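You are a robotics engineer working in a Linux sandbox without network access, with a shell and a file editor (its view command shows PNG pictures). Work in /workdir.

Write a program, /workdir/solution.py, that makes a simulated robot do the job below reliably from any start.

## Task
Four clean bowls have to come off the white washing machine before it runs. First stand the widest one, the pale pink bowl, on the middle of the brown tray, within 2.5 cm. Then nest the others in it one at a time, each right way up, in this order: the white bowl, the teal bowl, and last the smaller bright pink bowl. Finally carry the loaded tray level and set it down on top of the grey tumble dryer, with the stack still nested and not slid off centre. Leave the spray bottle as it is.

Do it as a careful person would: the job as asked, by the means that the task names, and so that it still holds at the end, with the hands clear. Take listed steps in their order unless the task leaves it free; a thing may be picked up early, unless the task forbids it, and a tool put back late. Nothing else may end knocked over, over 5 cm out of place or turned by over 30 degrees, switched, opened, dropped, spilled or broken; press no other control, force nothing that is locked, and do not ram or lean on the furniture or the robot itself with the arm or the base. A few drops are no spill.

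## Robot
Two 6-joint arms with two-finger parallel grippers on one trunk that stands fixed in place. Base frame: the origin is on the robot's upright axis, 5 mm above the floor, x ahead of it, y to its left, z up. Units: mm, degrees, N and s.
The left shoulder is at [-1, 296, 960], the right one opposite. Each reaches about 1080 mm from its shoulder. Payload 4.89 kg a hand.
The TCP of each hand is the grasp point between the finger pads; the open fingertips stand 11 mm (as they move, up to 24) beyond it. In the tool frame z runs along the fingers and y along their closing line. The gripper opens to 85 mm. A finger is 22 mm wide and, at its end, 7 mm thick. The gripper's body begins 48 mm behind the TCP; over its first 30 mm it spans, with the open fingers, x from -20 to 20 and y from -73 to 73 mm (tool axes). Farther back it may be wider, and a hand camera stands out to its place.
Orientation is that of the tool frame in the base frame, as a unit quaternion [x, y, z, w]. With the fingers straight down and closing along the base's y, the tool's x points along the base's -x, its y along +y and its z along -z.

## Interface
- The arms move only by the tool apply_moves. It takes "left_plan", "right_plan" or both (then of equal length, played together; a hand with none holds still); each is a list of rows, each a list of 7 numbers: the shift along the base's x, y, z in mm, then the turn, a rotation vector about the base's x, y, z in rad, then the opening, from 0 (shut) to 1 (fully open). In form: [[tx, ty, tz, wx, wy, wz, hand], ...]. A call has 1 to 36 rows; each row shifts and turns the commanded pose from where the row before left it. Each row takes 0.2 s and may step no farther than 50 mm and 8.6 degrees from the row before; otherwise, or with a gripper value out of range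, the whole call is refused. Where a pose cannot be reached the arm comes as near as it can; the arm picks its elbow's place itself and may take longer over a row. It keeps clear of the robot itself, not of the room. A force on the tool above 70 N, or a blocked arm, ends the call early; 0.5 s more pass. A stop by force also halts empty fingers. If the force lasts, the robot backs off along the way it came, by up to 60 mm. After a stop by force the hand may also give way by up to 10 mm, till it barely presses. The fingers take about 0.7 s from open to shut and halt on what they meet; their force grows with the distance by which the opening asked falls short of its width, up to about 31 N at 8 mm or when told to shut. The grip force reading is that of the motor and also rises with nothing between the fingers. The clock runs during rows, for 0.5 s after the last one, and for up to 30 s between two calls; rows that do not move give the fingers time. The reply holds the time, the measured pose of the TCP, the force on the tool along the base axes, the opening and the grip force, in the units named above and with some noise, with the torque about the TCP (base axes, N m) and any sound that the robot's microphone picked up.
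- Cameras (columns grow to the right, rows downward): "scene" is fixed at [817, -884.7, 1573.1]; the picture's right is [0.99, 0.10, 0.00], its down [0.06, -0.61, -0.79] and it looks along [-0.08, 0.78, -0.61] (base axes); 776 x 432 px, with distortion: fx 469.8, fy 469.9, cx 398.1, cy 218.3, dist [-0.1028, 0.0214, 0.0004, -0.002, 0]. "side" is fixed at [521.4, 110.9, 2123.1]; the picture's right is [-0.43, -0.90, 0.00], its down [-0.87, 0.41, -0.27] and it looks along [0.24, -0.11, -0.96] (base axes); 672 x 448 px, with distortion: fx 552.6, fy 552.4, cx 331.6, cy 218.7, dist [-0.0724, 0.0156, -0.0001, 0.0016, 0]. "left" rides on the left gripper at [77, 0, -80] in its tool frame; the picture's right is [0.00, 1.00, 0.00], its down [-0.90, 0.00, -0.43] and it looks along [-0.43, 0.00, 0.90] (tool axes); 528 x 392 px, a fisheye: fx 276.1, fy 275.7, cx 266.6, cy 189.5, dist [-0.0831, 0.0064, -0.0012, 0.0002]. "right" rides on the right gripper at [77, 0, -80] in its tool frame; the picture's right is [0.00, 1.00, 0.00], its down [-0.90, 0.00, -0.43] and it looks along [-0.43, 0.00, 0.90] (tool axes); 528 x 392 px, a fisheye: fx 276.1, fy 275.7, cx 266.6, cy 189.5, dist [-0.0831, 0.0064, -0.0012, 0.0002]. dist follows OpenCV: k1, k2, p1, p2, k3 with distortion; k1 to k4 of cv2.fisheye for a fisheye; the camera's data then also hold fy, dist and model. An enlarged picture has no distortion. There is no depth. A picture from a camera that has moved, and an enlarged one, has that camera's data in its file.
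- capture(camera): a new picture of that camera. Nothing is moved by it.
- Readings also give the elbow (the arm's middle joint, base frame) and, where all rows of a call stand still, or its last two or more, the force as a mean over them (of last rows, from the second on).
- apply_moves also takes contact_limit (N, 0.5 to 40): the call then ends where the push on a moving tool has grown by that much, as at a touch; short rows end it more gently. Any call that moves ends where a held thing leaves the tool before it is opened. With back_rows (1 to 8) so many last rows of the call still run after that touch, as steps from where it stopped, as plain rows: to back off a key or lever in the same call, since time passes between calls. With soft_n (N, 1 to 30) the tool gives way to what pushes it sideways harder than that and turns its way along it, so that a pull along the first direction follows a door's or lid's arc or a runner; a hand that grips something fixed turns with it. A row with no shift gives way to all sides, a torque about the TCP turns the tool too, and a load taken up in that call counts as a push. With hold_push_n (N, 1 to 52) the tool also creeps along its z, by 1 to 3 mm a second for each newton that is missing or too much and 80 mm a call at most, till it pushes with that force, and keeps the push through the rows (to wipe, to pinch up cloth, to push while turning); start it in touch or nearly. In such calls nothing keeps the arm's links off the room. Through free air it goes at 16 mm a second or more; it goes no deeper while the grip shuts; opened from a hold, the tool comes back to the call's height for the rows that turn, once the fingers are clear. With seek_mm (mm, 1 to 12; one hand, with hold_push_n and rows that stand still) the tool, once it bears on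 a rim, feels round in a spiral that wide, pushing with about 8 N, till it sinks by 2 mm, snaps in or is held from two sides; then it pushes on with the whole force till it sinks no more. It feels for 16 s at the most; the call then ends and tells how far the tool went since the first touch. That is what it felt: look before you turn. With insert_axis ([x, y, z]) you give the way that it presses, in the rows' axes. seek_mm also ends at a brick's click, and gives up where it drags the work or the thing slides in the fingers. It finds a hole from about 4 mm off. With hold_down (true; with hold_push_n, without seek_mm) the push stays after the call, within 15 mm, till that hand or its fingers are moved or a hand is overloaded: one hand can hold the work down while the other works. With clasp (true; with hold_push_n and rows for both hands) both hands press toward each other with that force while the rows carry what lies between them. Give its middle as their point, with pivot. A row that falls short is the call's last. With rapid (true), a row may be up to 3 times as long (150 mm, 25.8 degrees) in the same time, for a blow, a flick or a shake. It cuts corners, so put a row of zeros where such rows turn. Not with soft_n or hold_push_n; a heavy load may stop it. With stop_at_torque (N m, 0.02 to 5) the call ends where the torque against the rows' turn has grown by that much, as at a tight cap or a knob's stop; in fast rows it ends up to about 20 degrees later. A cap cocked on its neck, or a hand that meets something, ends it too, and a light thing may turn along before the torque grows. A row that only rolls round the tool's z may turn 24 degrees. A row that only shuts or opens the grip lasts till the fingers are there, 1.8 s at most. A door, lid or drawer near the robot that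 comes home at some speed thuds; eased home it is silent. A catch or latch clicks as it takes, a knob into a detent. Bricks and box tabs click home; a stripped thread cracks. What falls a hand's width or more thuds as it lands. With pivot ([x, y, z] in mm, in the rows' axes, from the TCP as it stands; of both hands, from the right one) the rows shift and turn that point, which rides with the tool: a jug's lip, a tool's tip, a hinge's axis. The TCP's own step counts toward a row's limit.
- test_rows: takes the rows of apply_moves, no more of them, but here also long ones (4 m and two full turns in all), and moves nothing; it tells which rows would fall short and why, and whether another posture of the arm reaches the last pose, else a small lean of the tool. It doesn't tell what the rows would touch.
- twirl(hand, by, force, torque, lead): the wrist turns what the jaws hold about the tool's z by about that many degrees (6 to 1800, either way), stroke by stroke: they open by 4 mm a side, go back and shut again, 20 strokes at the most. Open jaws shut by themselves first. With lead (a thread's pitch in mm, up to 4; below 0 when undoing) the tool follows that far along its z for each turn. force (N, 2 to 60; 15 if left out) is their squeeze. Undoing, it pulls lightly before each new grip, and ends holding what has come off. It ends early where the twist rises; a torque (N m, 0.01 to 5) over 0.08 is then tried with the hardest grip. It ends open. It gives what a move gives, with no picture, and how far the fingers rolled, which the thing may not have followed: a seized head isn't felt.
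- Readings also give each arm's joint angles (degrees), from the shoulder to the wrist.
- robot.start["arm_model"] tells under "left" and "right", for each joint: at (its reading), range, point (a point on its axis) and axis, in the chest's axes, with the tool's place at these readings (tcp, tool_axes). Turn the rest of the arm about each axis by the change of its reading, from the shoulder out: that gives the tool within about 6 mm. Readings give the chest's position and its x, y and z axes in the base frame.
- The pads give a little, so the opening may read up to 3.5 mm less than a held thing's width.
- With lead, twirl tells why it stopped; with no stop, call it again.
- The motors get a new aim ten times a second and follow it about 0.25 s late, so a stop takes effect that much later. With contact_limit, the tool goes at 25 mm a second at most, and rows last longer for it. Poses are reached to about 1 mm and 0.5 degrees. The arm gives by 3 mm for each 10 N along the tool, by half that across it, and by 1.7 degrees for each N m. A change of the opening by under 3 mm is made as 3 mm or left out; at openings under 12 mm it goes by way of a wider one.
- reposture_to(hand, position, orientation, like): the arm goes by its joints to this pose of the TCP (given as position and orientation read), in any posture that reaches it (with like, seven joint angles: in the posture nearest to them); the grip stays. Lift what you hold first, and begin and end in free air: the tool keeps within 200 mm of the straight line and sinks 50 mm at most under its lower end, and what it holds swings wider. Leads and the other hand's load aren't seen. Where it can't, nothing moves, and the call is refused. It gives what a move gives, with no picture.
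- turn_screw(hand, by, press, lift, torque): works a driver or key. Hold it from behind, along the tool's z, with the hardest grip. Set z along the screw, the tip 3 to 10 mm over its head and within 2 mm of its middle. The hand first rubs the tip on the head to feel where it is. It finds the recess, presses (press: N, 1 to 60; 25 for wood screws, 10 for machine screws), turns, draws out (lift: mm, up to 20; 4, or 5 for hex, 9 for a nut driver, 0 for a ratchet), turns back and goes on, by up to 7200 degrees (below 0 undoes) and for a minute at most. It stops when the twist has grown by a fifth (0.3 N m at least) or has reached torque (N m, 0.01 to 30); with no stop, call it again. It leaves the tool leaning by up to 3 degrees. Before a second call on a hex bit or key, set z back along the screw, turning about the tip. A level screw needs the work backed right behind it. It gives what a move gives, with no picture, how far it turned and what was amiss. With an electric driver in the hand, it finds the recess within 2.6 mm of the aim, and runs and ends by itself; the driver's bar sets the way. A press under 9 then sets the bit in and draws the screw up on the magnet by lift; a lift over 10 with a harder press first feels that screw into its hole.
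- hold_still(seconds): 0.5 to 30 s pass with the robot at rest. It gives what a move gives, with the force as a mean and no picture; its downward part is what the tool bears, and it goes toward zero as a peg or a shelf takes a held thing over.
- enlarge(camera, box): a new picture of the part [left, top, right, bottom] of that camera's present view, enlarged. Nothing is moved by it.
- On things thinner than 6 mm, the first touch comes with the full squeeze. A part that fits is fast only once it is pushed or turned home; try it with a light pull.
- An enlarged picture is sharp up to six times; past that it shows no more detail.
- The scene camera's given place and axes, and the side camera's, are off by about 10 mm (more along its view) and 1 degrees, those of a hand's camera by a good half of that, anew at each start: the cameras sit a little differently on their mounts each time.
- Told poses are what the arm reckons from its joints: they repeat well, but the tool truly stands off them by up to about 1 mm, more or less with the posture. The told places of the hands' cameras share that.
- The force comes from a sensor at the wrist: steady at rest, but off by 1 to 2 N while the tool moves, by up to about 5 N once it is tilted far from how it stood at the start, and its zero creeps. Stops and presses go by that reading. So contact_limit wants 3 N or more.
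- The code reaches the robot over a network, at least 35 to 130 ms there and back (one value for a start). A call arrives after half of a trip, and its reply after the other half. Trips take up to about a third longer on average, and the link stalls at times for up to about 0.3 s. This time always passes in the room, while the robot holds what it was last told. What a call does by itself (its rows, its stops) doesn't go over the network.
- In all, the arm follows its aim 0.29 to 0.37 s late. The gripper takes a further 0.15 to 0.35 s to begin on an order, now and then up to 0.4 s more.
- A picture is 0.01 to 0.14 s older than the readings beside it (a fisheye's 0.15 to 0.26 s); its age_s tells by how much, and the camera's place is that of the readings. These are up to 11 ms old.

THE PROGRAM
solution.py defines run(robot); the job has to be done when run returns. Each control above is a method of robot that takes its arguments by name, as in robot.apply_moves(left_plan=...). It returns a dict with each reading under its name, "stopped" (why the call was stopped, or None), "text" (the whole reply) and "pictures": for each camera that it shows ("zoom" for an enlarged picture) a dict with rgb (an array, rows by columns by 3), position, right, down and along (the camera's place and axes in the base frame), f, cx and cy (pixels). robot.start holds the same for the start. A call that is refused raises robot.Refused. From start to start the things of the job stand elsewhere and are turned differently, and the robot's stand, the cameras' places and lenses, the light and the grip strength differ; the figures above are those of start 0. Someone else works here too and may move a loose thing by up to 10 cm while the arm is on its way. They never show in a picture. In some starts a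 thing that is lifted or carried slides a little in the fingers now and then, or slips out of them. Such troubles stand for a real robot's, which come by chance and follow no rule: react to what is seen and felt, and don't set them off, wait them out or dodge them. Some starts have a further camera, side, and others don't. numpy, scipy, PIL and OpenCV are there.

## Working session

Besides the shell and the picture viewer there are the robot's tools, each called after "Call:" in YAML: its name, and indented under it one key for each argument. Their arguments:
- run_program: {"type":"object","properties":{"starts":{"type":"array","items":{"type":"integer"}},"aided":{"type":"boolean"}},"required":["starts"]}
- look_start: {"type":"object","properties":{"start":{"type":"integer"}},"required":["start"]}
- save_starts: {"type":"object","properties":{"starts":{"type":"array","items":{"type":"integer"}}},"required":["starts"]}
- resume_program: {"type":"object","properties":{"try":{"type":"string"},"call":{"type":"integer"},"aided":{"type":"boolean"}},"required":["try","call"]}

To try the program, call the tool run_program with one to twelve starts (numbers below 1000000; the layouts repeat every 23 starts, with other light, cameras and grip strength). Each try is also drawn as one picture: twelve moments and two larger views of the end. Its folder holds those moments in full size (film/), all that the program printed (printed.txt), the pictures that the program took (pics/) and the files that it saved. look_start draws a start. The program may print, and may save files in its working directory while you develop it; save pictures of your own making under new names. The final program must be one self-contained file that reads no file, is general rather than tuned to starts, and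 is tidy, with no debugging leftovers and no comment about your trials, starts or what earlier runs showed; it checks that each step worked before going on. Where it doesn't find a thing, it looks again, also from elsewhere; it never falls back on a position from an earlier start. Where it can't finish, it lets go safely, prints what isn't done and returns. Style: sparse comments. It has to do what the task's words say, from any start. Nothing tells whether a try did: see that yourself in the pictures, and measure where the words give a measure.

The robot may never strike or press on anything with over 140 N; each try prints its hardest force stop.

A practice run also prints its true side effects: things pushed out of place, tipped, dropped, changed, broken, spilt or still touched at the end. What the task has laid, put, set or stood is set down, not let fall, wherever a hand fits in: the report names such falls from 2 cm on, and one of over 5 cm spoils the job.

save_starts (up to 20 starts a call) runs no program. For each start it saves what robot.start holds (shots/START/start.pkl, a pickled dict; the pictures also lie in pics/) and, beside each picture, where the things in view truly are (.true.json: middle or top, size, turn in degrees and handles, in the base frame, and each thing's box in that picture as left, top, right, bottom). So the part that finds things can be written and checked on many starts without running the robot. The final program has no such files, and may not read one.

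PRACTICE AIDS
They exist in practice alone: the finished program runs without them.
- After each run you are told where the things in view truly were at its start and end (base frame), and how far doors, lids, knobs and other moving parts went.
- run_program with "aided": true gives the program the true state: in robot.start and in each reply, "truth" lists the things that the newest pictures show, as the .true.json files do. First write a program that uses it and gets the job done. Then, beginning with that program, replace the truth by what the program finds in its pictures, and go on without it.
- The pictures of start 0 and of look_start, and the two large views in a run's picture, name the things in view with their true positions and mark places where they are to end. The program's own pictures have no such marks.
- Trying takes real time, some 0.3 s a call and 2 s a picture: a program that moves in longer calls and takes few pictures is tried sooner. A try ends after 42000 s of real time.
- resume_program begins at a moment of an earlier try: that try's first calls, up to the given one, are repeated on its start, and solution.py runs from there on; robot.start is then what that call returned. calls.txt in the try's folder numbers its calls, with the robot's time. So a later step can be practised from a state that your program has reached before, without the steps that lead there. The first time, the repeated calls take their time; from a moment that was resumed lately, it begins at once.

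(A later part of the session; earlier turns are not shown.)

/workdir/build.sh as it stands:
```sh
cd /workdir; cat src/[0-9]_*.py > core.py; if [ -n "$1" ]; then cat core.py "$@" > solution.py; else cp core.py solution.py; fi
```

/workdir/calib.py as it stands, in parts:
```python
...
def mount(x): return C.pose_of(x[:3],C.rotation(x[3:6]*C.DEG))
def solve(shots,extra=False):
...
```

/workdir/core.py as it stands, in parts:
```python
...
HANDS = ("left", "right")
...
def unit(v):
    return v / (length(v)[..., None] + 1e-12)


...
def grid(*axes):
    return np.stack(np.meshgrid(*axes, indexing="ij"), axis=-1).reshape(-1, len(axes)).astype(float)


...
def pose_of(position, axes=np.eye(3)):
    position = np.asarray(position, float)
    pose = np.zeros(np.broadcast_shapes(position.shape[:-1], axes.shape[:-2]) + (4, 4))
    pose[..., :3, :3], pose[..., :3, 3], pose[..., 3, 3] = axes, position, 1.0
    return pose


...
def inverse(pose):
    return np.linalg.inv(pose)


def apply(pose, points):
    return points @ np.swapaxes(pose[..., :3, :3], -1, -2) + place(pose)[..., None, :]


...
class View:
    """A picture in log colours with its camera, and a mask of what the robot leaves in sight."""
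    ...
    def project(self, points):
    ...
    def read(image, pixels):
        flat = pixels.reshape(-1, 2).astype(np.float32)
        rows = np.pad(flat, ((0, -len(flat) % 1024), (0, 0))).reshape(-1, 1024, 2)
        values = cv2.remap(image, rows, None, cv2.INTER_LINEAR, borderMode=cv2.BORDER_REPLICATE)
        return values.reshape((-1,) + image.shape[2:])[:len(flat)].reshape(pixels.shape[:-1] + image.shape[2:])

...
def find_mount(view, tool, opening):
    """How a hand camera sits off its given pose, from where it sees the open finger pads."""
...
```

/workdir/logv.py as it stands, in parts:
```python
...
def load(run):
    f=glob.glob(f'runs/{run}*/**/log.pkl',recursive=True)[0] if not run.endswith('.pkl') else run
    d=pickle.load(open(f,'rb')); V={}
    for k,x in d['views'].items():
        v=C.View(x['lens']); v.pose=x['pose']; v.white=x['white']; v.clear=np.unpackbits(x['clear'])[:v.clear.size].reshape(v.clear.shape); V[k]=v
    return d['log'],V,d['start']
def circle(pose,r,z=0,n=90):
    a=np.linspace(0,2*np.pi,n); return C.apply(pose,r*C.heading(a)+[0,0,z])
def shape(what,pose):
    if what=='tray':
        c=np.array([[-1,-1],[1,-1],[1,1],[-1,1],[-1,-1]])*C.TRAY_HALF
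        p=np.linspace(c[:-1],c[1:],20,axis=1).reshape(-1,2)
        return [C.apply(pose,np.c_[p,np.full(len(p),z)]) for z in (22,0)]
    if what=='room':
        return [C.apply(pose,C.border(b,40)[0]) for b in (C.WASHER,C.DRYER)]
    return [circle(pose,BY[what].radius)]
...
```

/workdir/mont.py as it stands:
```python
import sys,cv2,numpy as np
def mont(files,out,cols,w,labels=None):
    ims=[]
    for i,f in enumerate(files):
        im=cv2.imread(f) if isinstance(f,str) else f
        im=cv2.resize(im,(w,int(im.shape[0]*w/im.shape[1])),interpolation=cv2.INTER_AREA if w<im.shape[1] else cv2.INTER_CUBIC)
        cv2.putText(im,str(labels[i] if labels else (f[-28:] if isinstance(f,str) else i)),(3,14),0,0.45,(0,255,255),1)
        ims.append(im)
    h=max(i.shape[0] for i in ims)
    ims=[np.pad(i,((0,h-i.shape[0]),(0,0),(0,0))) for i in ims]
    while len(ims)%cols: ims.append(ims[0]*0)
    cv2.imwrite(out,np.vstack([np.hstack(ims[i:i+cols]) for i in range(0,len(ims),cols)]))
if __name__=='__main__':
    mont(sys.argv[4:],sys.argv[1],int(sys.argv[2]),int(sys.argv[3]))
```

View /workdir/tmp/v.png

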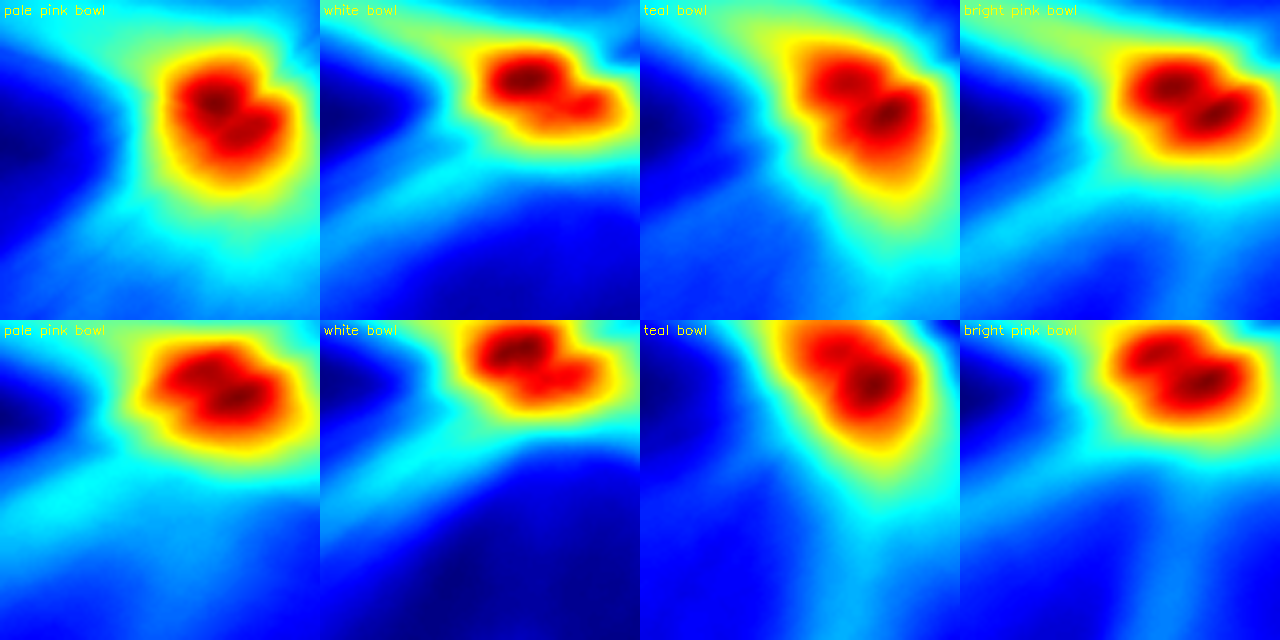

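```bash
cd /workdir && cat > tmp/c3.py <<'EOF'
import pickle,sys,numpy as np,cv2,time
sys.path.insert(0,'.')
import calib
rng=np.random.default_rng(1)
for r in ('011_start0','011_start2'):
    d=pickle.load(open(f'runs/{r}/cal.pkl','rb')); m=pickle.load(open(f'runs/{r}/mounts.pkl','rb'))
    S=[s for s in d['shots'] if not s['tag'].startswith('zoom')]
    for n in (3,3,3,5,5,5,8,8):
        sub=S[:2]
        for h in ('left','right'):
            own=[s for s in S[2:] if s['hand']==h]; sub+=[own[i] for i in rng.choice(len(own),n,replace=False)]
        t=time.time(); x=calib.solve(sub); print('   ',n,'err',x['left']-m['left'],x['right']-m['right'],'%.1f'%(time.time()-t))
EOF
python tmp/c3.py; python - <<'EOF'
import pickle,sys,numpy as np
sys.path.insert(0,'/workdir')
from mont import mont
d=pickle.load(open('/workdir/runs/011_start2/cal.pkl','rb'))
S=[s for s in d['shots'] if not s['tag'].startswith('zoom')]
mont([np.ascontiguousarray(s['pic']['rgb'][...,::-1]) for s in S[:20]],'/workdir/tmp/v.png',5,380,[s['hand']+s['tag'] for s in S])
EOF
```

```text
785 336 rms 0.32132453449229914 sd [0.81 1.38 0.79 0.05 0.05 0.04 0.92 1.4  0.73 0.05 0.04 0.04]
    3 err [ 0.35  6.34  0.67  0.19 -0.01  0.12] [-1.46  6.36  4.11  0.26 -0.07  0.14] 0.7
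652 213 rms 0.26332146172673027 sd [1.66 1.35 1.23 0.09 0.09 0.08 0.68 1.02 0.87 0.07 0.06 0.07]
    3 err [ -1.56 -10.61   3.59  -0.33  -0.08  -0.1 ] [  8.73 -10.1    8.56  -0.1    0.02  -0.01] 0.7
772 253 rms 0.2896384945551346 sd [1.15 1.17 0.62 0.05 0.07 0.07 1.06 1.26 1.07 0.05 0.06 0.04]
    3 err [-2.5  -6.29  2.14 -0.29 -0.   -0.03] [ 1.75 -3.8   6.67 -0.05  0.08  0.01] 0.8
1340 278 rms 0.3330589282746187 sd [0.85 0.91 0.68 0.06 0.04 0.05 0.85 1.07 1.15 0.05 0.06 0.04]
    5 err [ 4.68  1.63  1.05 -0.03 -0.19 -0.06] [3.2  2.39 3.07 0.08 0.08 0.01] 0.9
1641 439 rms 0.317578201581118 sd [0.81 0.86 0.54 0.05 0.04 0.04 0.66 0.87 0.67 0.05 0.04 0.04]
    5 err [-1.39 -4.47  1.53 -0.11 -0.    0.01] [ 3.54 -3.58 -1.45 -0.11 -0.07 -0.05] 1.2
1540 373 rms 0.34056477666092877 sd [0.86 0.89 0.55 0.05 0.04 0.05 0.61 1.15 0.66 0.05 0.06 0.04]
    5 err [-3.14 -1.73  0.49 -0.06  0.1   0.02] [-3.2  -4.01 -1.98 -0.2   0.32  0.04] 1.0
3917 1296 rms 0.3230020431954943 sd [0.31 0.55 0.37 0.03 0.03 0.03 0.3  0.56 0.41 0.02 0.02 0.02]
    8 err [-0.37  0.8  -2.82 -0.05  0.03  0.03] [ 0.08 -0.6  -2.78 -0.11 -0.01  0.02] 1.8
3786 1244 rms 0.3223005979603561 sd [0.47 0.54 0.44 0.03 0.03 0.03 0.48 0.48 0.45 0.02 0.03 0.02]
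    8 err [-3.57 -3.45 -1.76 -0.2   0.04  0.05] [ 1.05 -3.32 -1.22 -0.13  0.    0.05] 1.8
602 201 rms 0.3249412361175699 sd [1.07 0.89 0.56 0.06 0.11 0.06 1.02 0.84 0.91 0.04 0.06 0.05]
    3 err [ 5.02  3.86  1.72  0.6  -0.53  0.34] [ -0.01  -1.11 -15.35   0.21  -0.49   0.26] 0.6
681 278 rms 0.2710218349278311 sd [1.27 1.44 0.85 0.08 0.07 0.06 1.46 1.49 1.35 0.07 0.05 0.05]
    3 err [ 4.65  2.96 -2.18  0.1  -0.04 -0.06] [ 7.59 -0.34 -5.71 -0.11 -0.18 -0.14] 0.6
583 165 rms 0.26980800908441294 sd [1.21 3.07 0.56 0.09 0.12 0.14 1.16 3.13 2.76 0.1  0.14 0.12]
    3 err [ 7.65 19.95  8.98  0.7  -0.33  0.18] [-4.41 -0.72 -6.8  -0.32 -0.03  0.3 ] 0.6
1354 352 rms 0.3427705869101252 sd [0.78 0.88 0.53 0.08 0.07 0.05 0.8  0.95 1.08 0.06 0.05 0.04]
    5 err [-1.28 -4.9   1.46 -0.03 -0.28  0.05] [ 4.53 -2.06 -6.72  0.05 -0.21 -0.02] 1.0
1426 460 rms 0.3296225839535891 sd [0.79 0.54 0.51 0.04 0.05 0.05 0.53 0.79 0.59 0.04 0.05 0.04]
    5 err [ 2.41 -4.05  2.2  -0.04 -0.07 -0.04] [ 0.42 -3.94 -4.49 -0.15  0.02 -0.03] 1.0
1180 245 rms 0.310928286540314 sd [0.2  0.97 0.53 0.05 0.04 0.05 0.43 0.86 0.72 0.04 0.04 0.04]
    5 err [ 3.51 -4.23 -0.2  -0.18 -0.15 -0.01] [ 0.84 -6.75 -3.37 -0.32 -0.05 -0.  ] 0.8
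3144 969 rms 0.3151908650594314 sd [0.38 0.53 0.54 0.03 0.03 0.03 0.35 0.66 0.48 0.03 0.03 0.02]
    8 err [ 1.59  0.59  2.4   0.1  -0.07 -0.04] [-0.32  0.03 -0.61  0.05  0.04 -0.02] 1.6
3202 955 rms 0.3310368121025431 sd [0.42 0.66 0.33 0.03 0.03 0.03 0.48 0.66 0.44 0.03 0.03 0.02]
    8 err [ 0.96 -3.   -0.07 -0.1  -0.05 -0.04] [-1.6  -5.84 -4.28 -0.28  0.08 -0.01] 1.4
```

View /workdir/tmp/v.png

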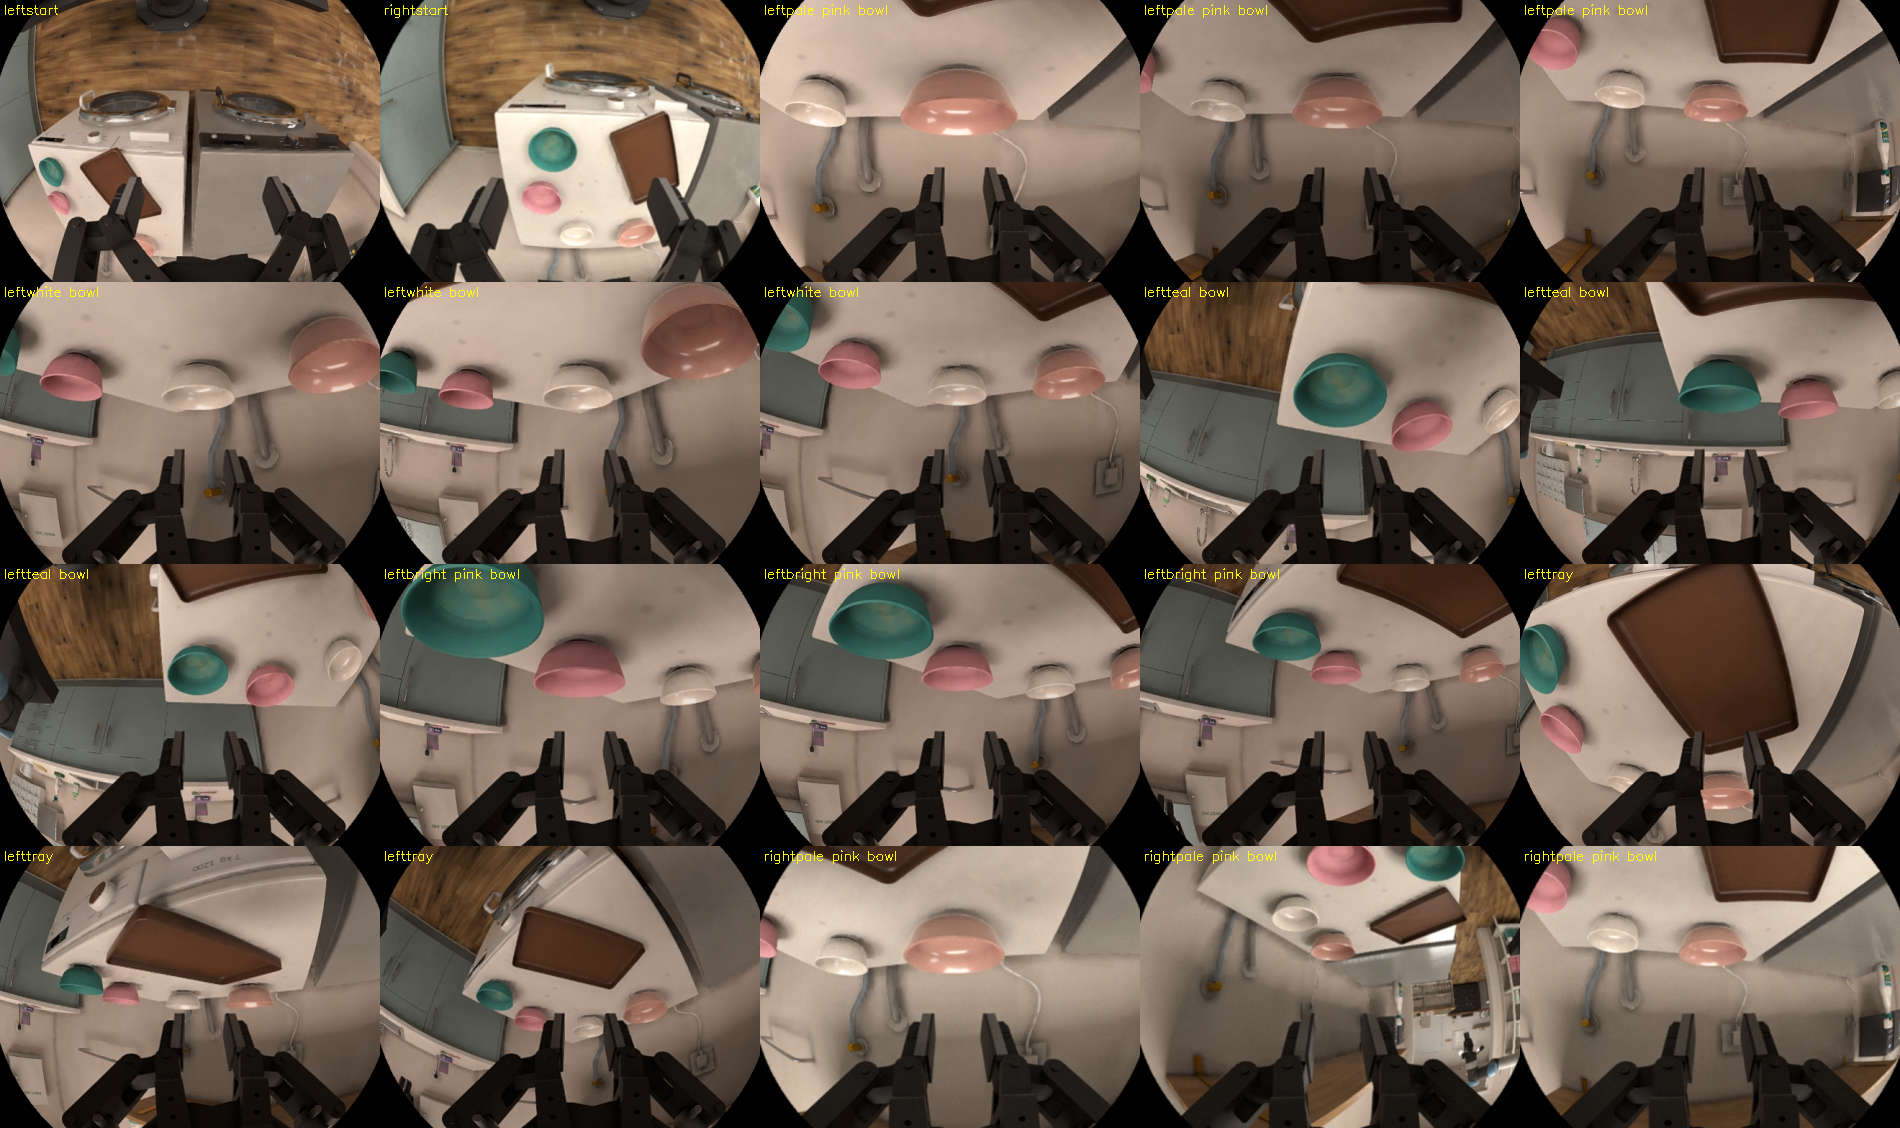

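```bash
cd /workdir
cat > exp/pad.py <<'EOF'

def _run(robot):
    out = []
    for h in HANDS:
        p = robot.start['pictures'][h]; v = View(p)
        tool = pose_of(robot.start[h + '_position'], Rotation.from_quat(robot.start[h + '_orientation']).as_matrix())
        out.append(dict(hand=h, tag='start', pic=p, tool=tool, width=robot.start[h + '_width']))
        px = v.project(apply(tool, grid((-24, 26), (-64, 64), (-30, 24))))
        out.append(dict(hand=h, tag='both', tool=tool, pic=robot.enlarge(camera=h, box=[int(x) for x in (*px.min(0), *px.max(0))])['pictures']['zoom']))
        v.pose = v.pose @ find_mount(v, tool, 85.3)[0]
        for s in (-1, 1):
            px = v.project(apply(tool, grid((-16, 16), (s * 38, s * 55), (-30, 16))))
            out.append(dict(hand=h, tag='pad', tool=tool, pic=robot.enlarge(camera=h, box=[int(x) for x in (*px.min(0), *px.max(0))])['pictures']['zoom']))
    _pk.dump(out, open('pad.pkl', 'wb'))
EOF
sh build.sh exp/devwrap.py exp/pad.py; python - <<'EOF'
import pickle
print([(lambda s:(s['left_width'],s['right_width']))(pickle.load(open(f'/workdir/shots/{i}/start.pkl','rb'))) for i in range(12)])
EOF
```

```text
[(85.3, 85.3), (85.1, 85.1), (85.1, 85.1), (85.1, 85.1), (85.2, 85.2), (85.2, 85.2), (85.0, 85.0), (85.1, 85.1), (85.1, 85.1), (85.2, 85.2), (85.2, 85.2), (85.1, 85.1)]
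```

Call:
run_program:
  starts: [0,2,5,19]
  aided: true

```text
start 0: the program ran to its end; ended at 2 s after 6 calls; force stops 0; side effects: none; picture: runs/012_start0/film.png
truly, at the start (base frame, mm): manicure bowl middle [947.0, -95.0, 873.0], turned -99.0 degrees; stone tray middle [784.0, -62.0, 856.0], turned -95.0 degrees; rinse bowl middle [1051.0, -322.0, 871.0], turned 88.0 degrees; mixing bowl middle [699.0, -349.0, 871.0], turned -155.0 degrees; mixing bowl middle [854.0, -406.0, 871.0], turned 175.0 degrees; tumble dryer top top [981.0, 406.0, 845.0], turned -95.0 degrees; laundry liquid bottle middle [981.0, -482.0, 1389.0], turned -95.0 degrees
truly, at the end (base frame, mm): manicure bowl middle [947.0, -95.0, 873.0], turned -99.0 degrees; stone tray middle [784.0, -62.0, 856.0], turned -95.0 degrees; rinse bowl middle [1051.0, -322.0, 871.0], turned 88.0 degrees; mixing bowl middle [699.0, -349.0, 871.0], turned -155.0 degrees; mixing bowl middle [854.0, -406.0, 871.0], turned 175.0 degrees; tumble dryer top top [981.0, 406.0, 845.0], turned -95.0 degrees; laundry liquid bottle middle [981.0, -482.0, 1389.0], turned -95.0 degrees
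truly, parts that move: washing machine start button slides from 0 (shut) to 2 (open) mm: -0 at the start, -0 to -0 on the way, -0 at the end; washing machine power button slides from 0 (shut) to 2 (open) mm: -0 at the start, -0 to -0 on the way, -0 at the end; tumble dryer start button slides from 0 (shut) to 2 (open) mm: -0 at the start, -0 to -0 on the way, -0 at the end

start 2: the program ran to its end; ended at 2 s after 6 calls; force stops 0; side effects: none; picture: runs/012_start2/film.png
truly, at the start (base frame, mm): manicure bowl middle [1035.0, -65.0, 870.0], turned -150.0 degrees; stone tray middle [754.0, -78.0, 852.0], turned 25.0 degrees; rinse bowl middle [1018.0, -272.0, 867.0], turned 112.0 degrees; mixing bowl middle [694.0, -332.0, 867.0], turned 178.0 degrees; mixing bowl middle [847.0, -370.0, 867.0], turned -65.0 degrees; tumble dryer top top [914.0, 451.0, 841.0], turned -92.0 degrees; washing machine program dial middle [615.0, -175.0, 768.0], turned to -0.0 degrees (shut 0.0, open 315.0)
truly, at the end (base frame, mm): manicure bowl middle [1035.0, -65.0, 870.0], turned -150.0 degrees; stone tray middle [754.0, -78.0, 852.0], turned 25.0 degrees; rinse bowl middle [1018.0, -272.0, 867.0], turned 112.0 degrees; mixing bowl middle [694.0, -332.0, 867.0], turned 178.0 degrees; mixing bowl middle [847.0, -370.0, 867.0], turned -65.0 degrees; tumble dryer top top [914.0, 451.0, 841.0], turned -92.0 degrees; washing machine program dial middle [615.0, -175.0, 768.0], turned to -0.0 degrees (shut 0.0, open 315.0)
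truly, parts that move: washing machine program dial turns from 0 (shut) to 315 (open) degrees: -0 at the start, -0 to -0 on the way, -0 at the end

start 5: the program ran to its end; ended at 1 s after 6 calls; force stops 0; side effects: none; picture: runs/012_start5/film.png
truly, at the start (base frame, mm): manicure bowl middle [755.0, -649.0, 886.0], turned -1.0 degrees; stone tray middle [539.0, -551.0, 869.0], turned -126.0 degrees; rinse bowl middle [685.0, -897.0, 883.0], turned -27.0 degrees; mixing bowl middle [380.0, -716.0, 883.0], turned -35.0 degrees; mixing bowl middle [508.0, -867.0, 883.0], turned -146.0 degrees; tumble dryer top top [1024.0, -200.0, 858.0], turned -128.0 degrees; washing machine program dial middle [411.0, -524.0, 784.0], turned to -0.0 degrees (shut 0.0, open 315.0); washing machine power button middle [321.0, -651.0, 768.0], slid to -0.0 (shut 0.0, open 2.0); laundry liquid bottle middle [536.0, -943.0, 1402.0], turned -128.0 degrees; washing machine start button middle [255.0, -733.0, 768.0], slid to -0.0 (shut 0.0, open 2.0)
truly, at the end (base frame, mm): manicure bowl middle [755.0, -649.0, 886.0], turned -1.0 degrees; stone tray middle [539.0, -551.0, 869.0], turned -126.0 degrees; rinse bowl middle [685.0, -897.0, 883.0], turned -27.0 degrees; mixing bowl middle [380.0, -716.0, 883.0], turned -35.0 degrees; mixing bowl middle [508.0, -867.0, 883.0], turned -146.0 degrees; tumble dryer top top [1024.0, -200.0, 858.0], turned -128.0 degrees; washing machine program dial middle [411.0, -524.0, 784.0], turned to -0.0 degrees (shut 0.0, open 315.0); washing machine power button middle [321.0, -651.0, 768.0], slid to -0.0 (shut 0.0, open 2.0); laundry liquid bottle middle [536.0, -943.0, 1402.0], turned -128.0 degrees; washing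 machine start button middle [255.0, -733.0, 768.0], slid to -0.0 (shut 0.0, open 2.0)
truly, parts that move: washing machine program dial turns from 0 (shut) to 315 (open) degrees: -0 at the start, -0 to -0 on the way, -0 at the end; washing machine power button slides from 0 (shut) to 2 (open) mm: -0 at the start, -0 to -0 on the way, -0 at the end; washing machine start button slides from 0 (shut) to 2 (open) mm: -0 at the start, -0 to -0 on the way, -0 at the end

start 19: the program ran to its end; ended at 2 s after 6 calls; force stops 0; side effects: none; picture: runs/012_start19/film.png
truly, at the start (base frame, mm): manicure bowl middle [705.0, 777.0, 885.0], turned 114.0 degrees; stone tray middle [509.0, 522.0, 867.0], turned -65.0 degrees; rinse bowl middle [783.0, 590.0, 882.0], turned -108.0 degrees; mixing bowl middle [668.0, 333.0, 882.0], turned 90.0 degrees; mixing bowl middle [855.0, 390.0, 882.0], turned -179.0 degrees; tumble dryer top top [252.0, 986.0, 856.0], turned -42.0 degrees; washing machine soap drawer middle [463.0, 542.0, 776.0], slid to 0.0 (shut 0.0, open 200.0); tumble dryer start button middle [246.0, 599.0, 767.0], slid to -0.0 (shut 0.0, open 2.0)
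truly, at the end (base frame, mm): manicure bowl middle [705.0, 777.0, 885.0], turned 114.0 degrees; stone tray middle [509.0, 522.0, 867.0], turned -65.0 degrees; rinse bowl middle [783.0, 590.0, 882.0], turned -108.0 degrees; mixing bowl middle [668.0, 333.0, 882.0], turned 90.0 degrees; mixing bowl middle [855.0, 390.0, 882.0], turned -179.0 degrees; tumble dryer top top [252.0, 986.0, 856.0], turned -42.0 degrees; washing machine soap drawer middle [463.0, 542.0, 776.0], slid to 0.0 (shut 0.0, open 200.0); tumble dryer start button middle [246.0, 599.0, 767.0], slid to -0.0 (shut 0.0, open 2.0)
truly, parts that move: washing machine soap drawer slides from 0 (shut) to 200 (open) mm: 0 at the start, 0 to 0 on the way, 0 at the end; tumble dryer start button slides from 0 (shut) to 2 (open) mm: -0 at the start, -0 to -0 on the way, -0 at the end
```

```bash
cd /workdir && cat > tmp/c4.py <<'EOF'
import pickle,sys,numpy as np,cv2
sys.path.insert(0,'.')
from mont import mont
ims=[];lab=[]
for r in ('0','2','5'):
    for s in pickle.load(open(f'runs/012_start{r}/pad.pkl','rb')):
        if s['tag']!='start':
            ims.append((255*(s['pic']['rgb'][...,::-1]/255.)**0.6).astype(np.uint8)); lab.append(r+s['hand']+s['tag']+str(s['pic']['rgb'].shape))
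mont(ims,'tmp/v.png',6,330,lab)
EOF
python tmp/c4.py
```

```text
(no output)
```

View /workdir/tmp/v.png

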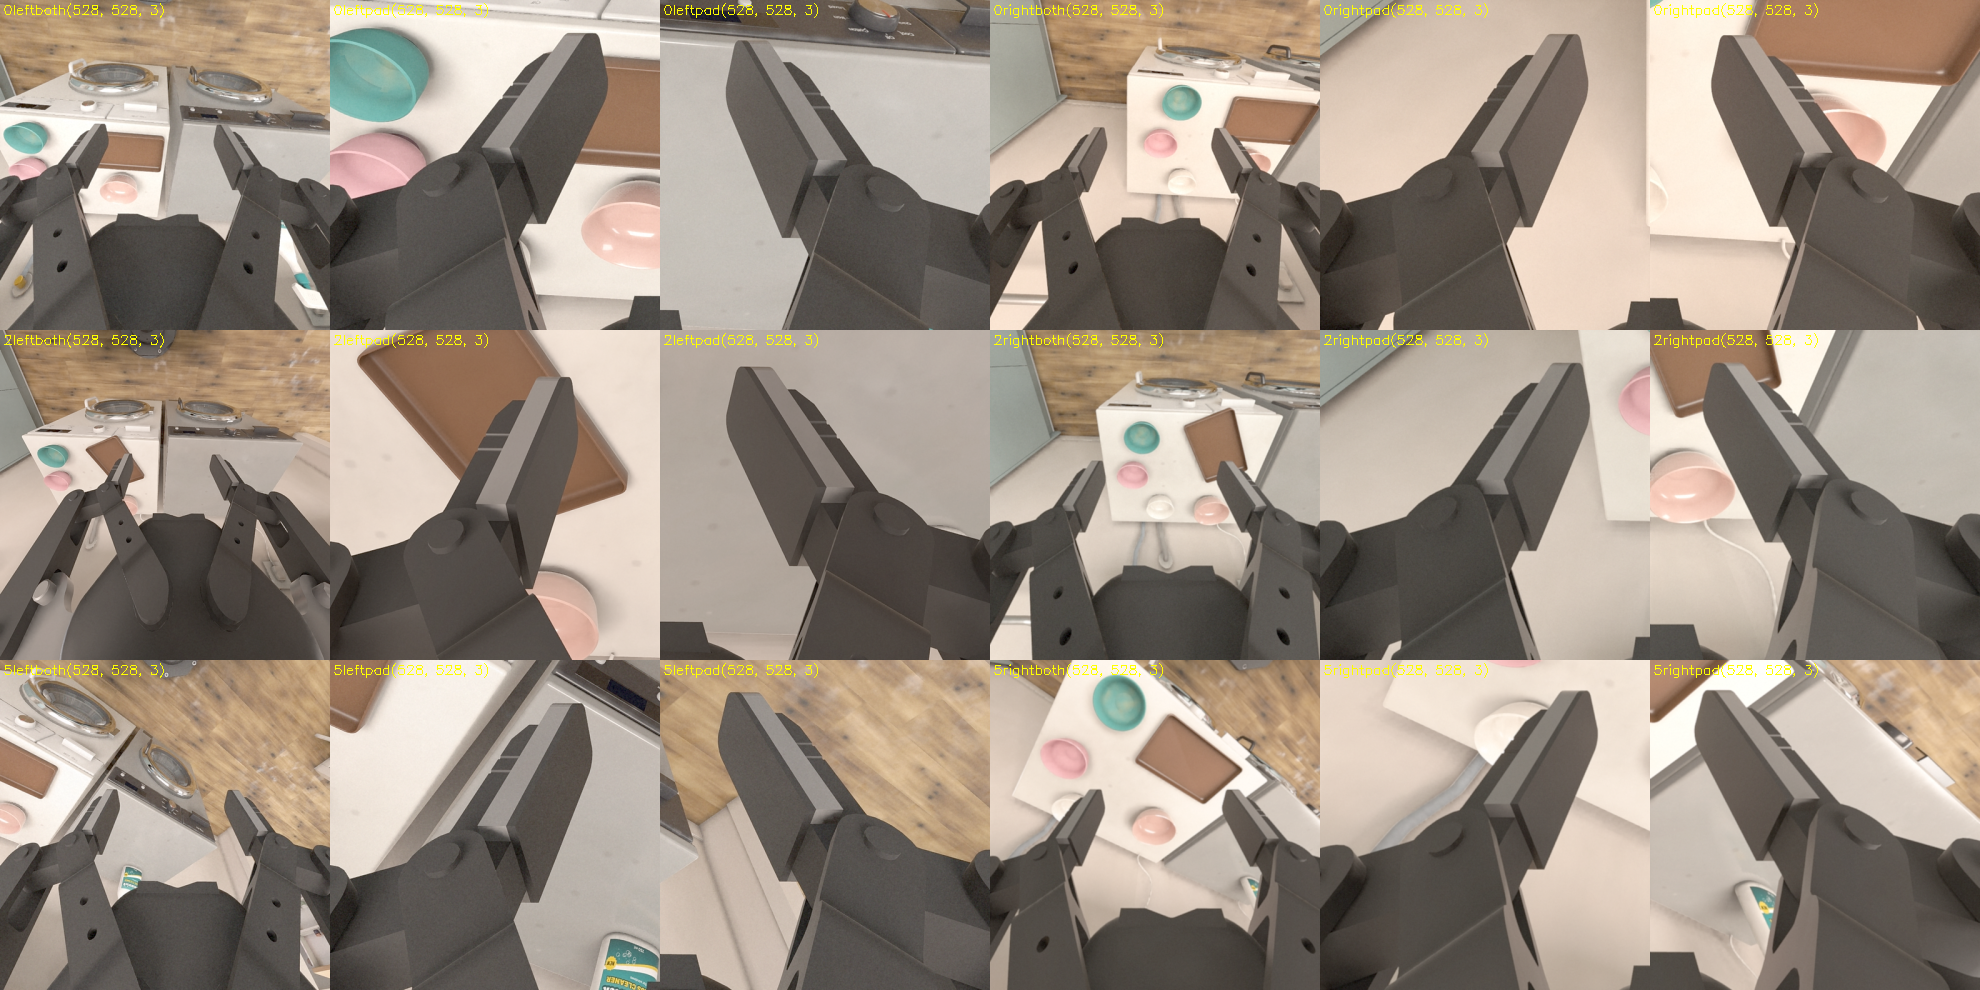

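```bash
cd /workdir && cat > tmp/c5.py <<'EOF'
import pickle,sys,numpy as np,cv2
sys.path.insert(0,'.')
import core as C, calib, logv
from mont import mont
from scipy.optimize import least_squares
np.set_printoptions(precision=2,suppress=True,linewidth=170)
cams=[]
for r in ('0','2','5','19'):
    D=pickle.load(open(f'runs/012_start{r}/pad.pkl','rb'))
    for k in (0,4):
        v=C.View(D[k]['pic']); m=C.find_mount(v,D[k]['tool'],D[k]['width'])[0]
        cams.append(dict(name=r+D[k]['hand'],base=v.pose,tool=D[k]['tool'],w=D[k]['width'],views=[C.View(D[k+j]['pic']) for j in (2,3)],x=np.r_[m[:3,3],0,0,0]))
def segs(g,w):
    side,thick,rubber,long,toe,side2,tz=g; i=w/2; t=11.0
    S=np.array([[[-side2,i,t-34],[-side2,i,t-7]],[[side,i+rubber,t-35],[side,i+rubber,t-6]],[[side,i+thick,t-35],[side,i+thick,t-6]],
      [[-6,i,t],[6,i,t]],[[side,i+2.3,t-long],[side,i+6,t-long]],[[-side2,i+.5,t-long],[-side2,i+3,t-long]],[[side,i+2.3,t-tz],[side,i+5.5,t-tz]]])
    S[...,1]+=toe*(S[...,2]-t+19)/37.5
    return S
N=[24,24,24,10,6,4,5]
def pts(g,c,x,j):
    S=segs(g,c['w'])*[1,(-1,1)[j],1]
    P=np.vstack([np.linspace(a,b,n) for (a,b),n in zip(S,N)]); T=np.repeat(C.unit(S[:,1]-S[:,0]),N,axis=0)
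    M=c['base']@C.inverse(calib.mount(x))@C.inverse(c['base'])@c['tool']
    v=c['views'][j]; p=v.project(C.apply(M,P)); n=C.unit(v.project(C.apply(M,P+T))-p)[:,::-1]*[1,-1]*(-1,1)[j]
    return p,n
g=np.array([11,6.8,1.5,37.5,0,11,1.5])
def meas(c,j,reach):
    p,n=pts(g,c,c['x'],j); v=c['views'][j]; s=np.arange(-reach-1,reach+1.01,0.25)
    im=cv2.GaussianBlur(v.lens['rgb'].astype(np.float32).mean(2),(0,0),1.0)
    pr=v.read(im,p[:,None]+s[:,None]*n[:,None]); d=pr[:,8:]-pr[:,:-8]; d=abs(d) if reach<4 else abs(d)/(abs(d)+10)*(1-0.3*abs(s[4:-4])/reach)
    k=d.argmax(1); w=np.maximum(d-0.7*d.max(1,keepdims=True),0)*(abs(np.arange(d.shape[1])-k[:,None])<10)
    o=(w*s[4:-4]).sum(1)/(w.sum(1)+1e-9)
    return p+o[:,None]*n,n
for it,reach in enumerate((9,6,4,3,2.5,2.5)):
    Z=[[meas(c,j,reach) for j in (0,1)] for c in cams]
    def res(x,full=False):
        r=[((pts(x[:7],c,x[7+6*i:13+6*i],j)[0]-Z[i][j][0])*Z[i][j][1]).sum(1) for i,c in enumerate(cams) for j in (0,1)]
        if full: return np.array(r)
        return np.concatenate(r+[x[7:].reshape(-1,6)[:,3:].ravel()*0.3])
    r=least_squares(res,np.r_[g,np.concatenate([c['x'] for c in cams])],loss='cauchy',f_scale=reach/6); g=r.x[:7]
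    for i,c in enumerate(cams): c['x']=r.x[7+6*i:13+6*i]
    print(g,np.median(abs(r.fun)))
for c in cams: print(c['name'],c['x'])
R=res(r.x,True); print(np.array([np.median(a,axis=1) for a in np.split(R,np.cumsum(N)[:-1],axis=1)]))
pickle.dump({c['name']:c['x'] for c in cams},open('tmp/padmounts.pkl','wb'))
ims=[]
for c in cams[:3]:
    for j in (0,1):
        im=cv2.resize((255*(c['views'][j].lens['rgb'][...,::-1]/255.)**0.6).astype(np.uint8),None,fx=2,fy=2)
        for p in pts(g,c,c['x'],j)[0]: cv2.circle(im,tuple(np.round((p*2+.5)*16).astype(int)),24,(0,255,0),-1,cv2.LINE_AA,4)
        ims.append(im[50:850,300:1000] if j==0 else im[50:850,100:800])
mont(ims,'tmp/v.png',3,600)
EOF
python tmp/c5.py
```

```text
[-90.62   6.64   1.57  37.55   0.04 112.51   2.  ] 0.17133454965291842
[-92.19   6.66   1.6   37.51  -0.04 114.04   2.53] 0.15054319052602694
[-91.84   6.67   1.61  37.55  -0.09 113.67   2.94] 0.13014931151382034
[26.22  6.64  1.59 37.33 -0.03 -4.35  3.03] 0.11110280692382116
[ 260.05    6.62    1.58   36.28   -0.01 -238.16    2.04] 0.10388561793782619
[ 453.91    6.63    1.58   35.62    0.   -432.02    1.38] 0.10082158071992953
0left [   3.   -399.21 -185.33   -0.27   -0.17   -0.39]
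0right [  -1.48 -401.71 -187.37    0.05   -0.38   -0.19]
2left [ -10.12 -404.78 -210.05    0.04    0.27   -0.67]
2right [  -5.38 -401.69 -179.58    0.45    0.24   -0.22]
5left [  -3.32 -401.81 -188.38    0.03   -0.45   -0.16]
5right [  -3.43 -399.5  -175.55   -0.09   -0.21    0.  ]
19left [  -1.51 -401.4  -185.15    0.09    0.14   -0.05]
19right [   2.02 -399.09 -195.72    0.21    0.26   -0.1 ]
[[-0.09 -0.1  -0.07 -0.13  0.05 -0.04  0.17  0.13  0.02 -0.09  0.11  0.09  0.15  0.15 -0.01 -0.07]
 [ 0.05  0.06 -0.01 -0.01  0.16  0.15 -0.15 -0.11  0.05  0.09 -0.1  -0.16 -0.04 -0.09  0.01  0.05]
 [ 0.01  0.02  0.08  0.06 -0.18 -0.09  0.05  0.02 -0.09 -0.02  0.04  0.16  0.08  0.    0.04  0.02]
 [-0.14  0.06 -0.13 -0.37 -0.25 -0.14  0.03  0.07 -0.73 -1.09  0.1  -0.06  0.14  0.09  0.01  0.15]
 [ 0.06  0.03 -0.15  0.09  0.23 -0.13  1.89  0.13 -0.32 -0.17 -0.01  0.06  0.06  0.08 -0.03  0.14]
 [-0.06  0.07  0.23  0.14  0.05 -0.06 -0.38 -2.03  0.08  0.09 -0.26 -0.06 -0.18 -0.12 -0.03  0.12]
 [ 0.1  -2.41 -0.23 -0.06 -0.09  0.15 -2.19  0.69  0.08  0.12  0.51 -0.03 -0.05  0.1  -0.18 -0.13]]
```

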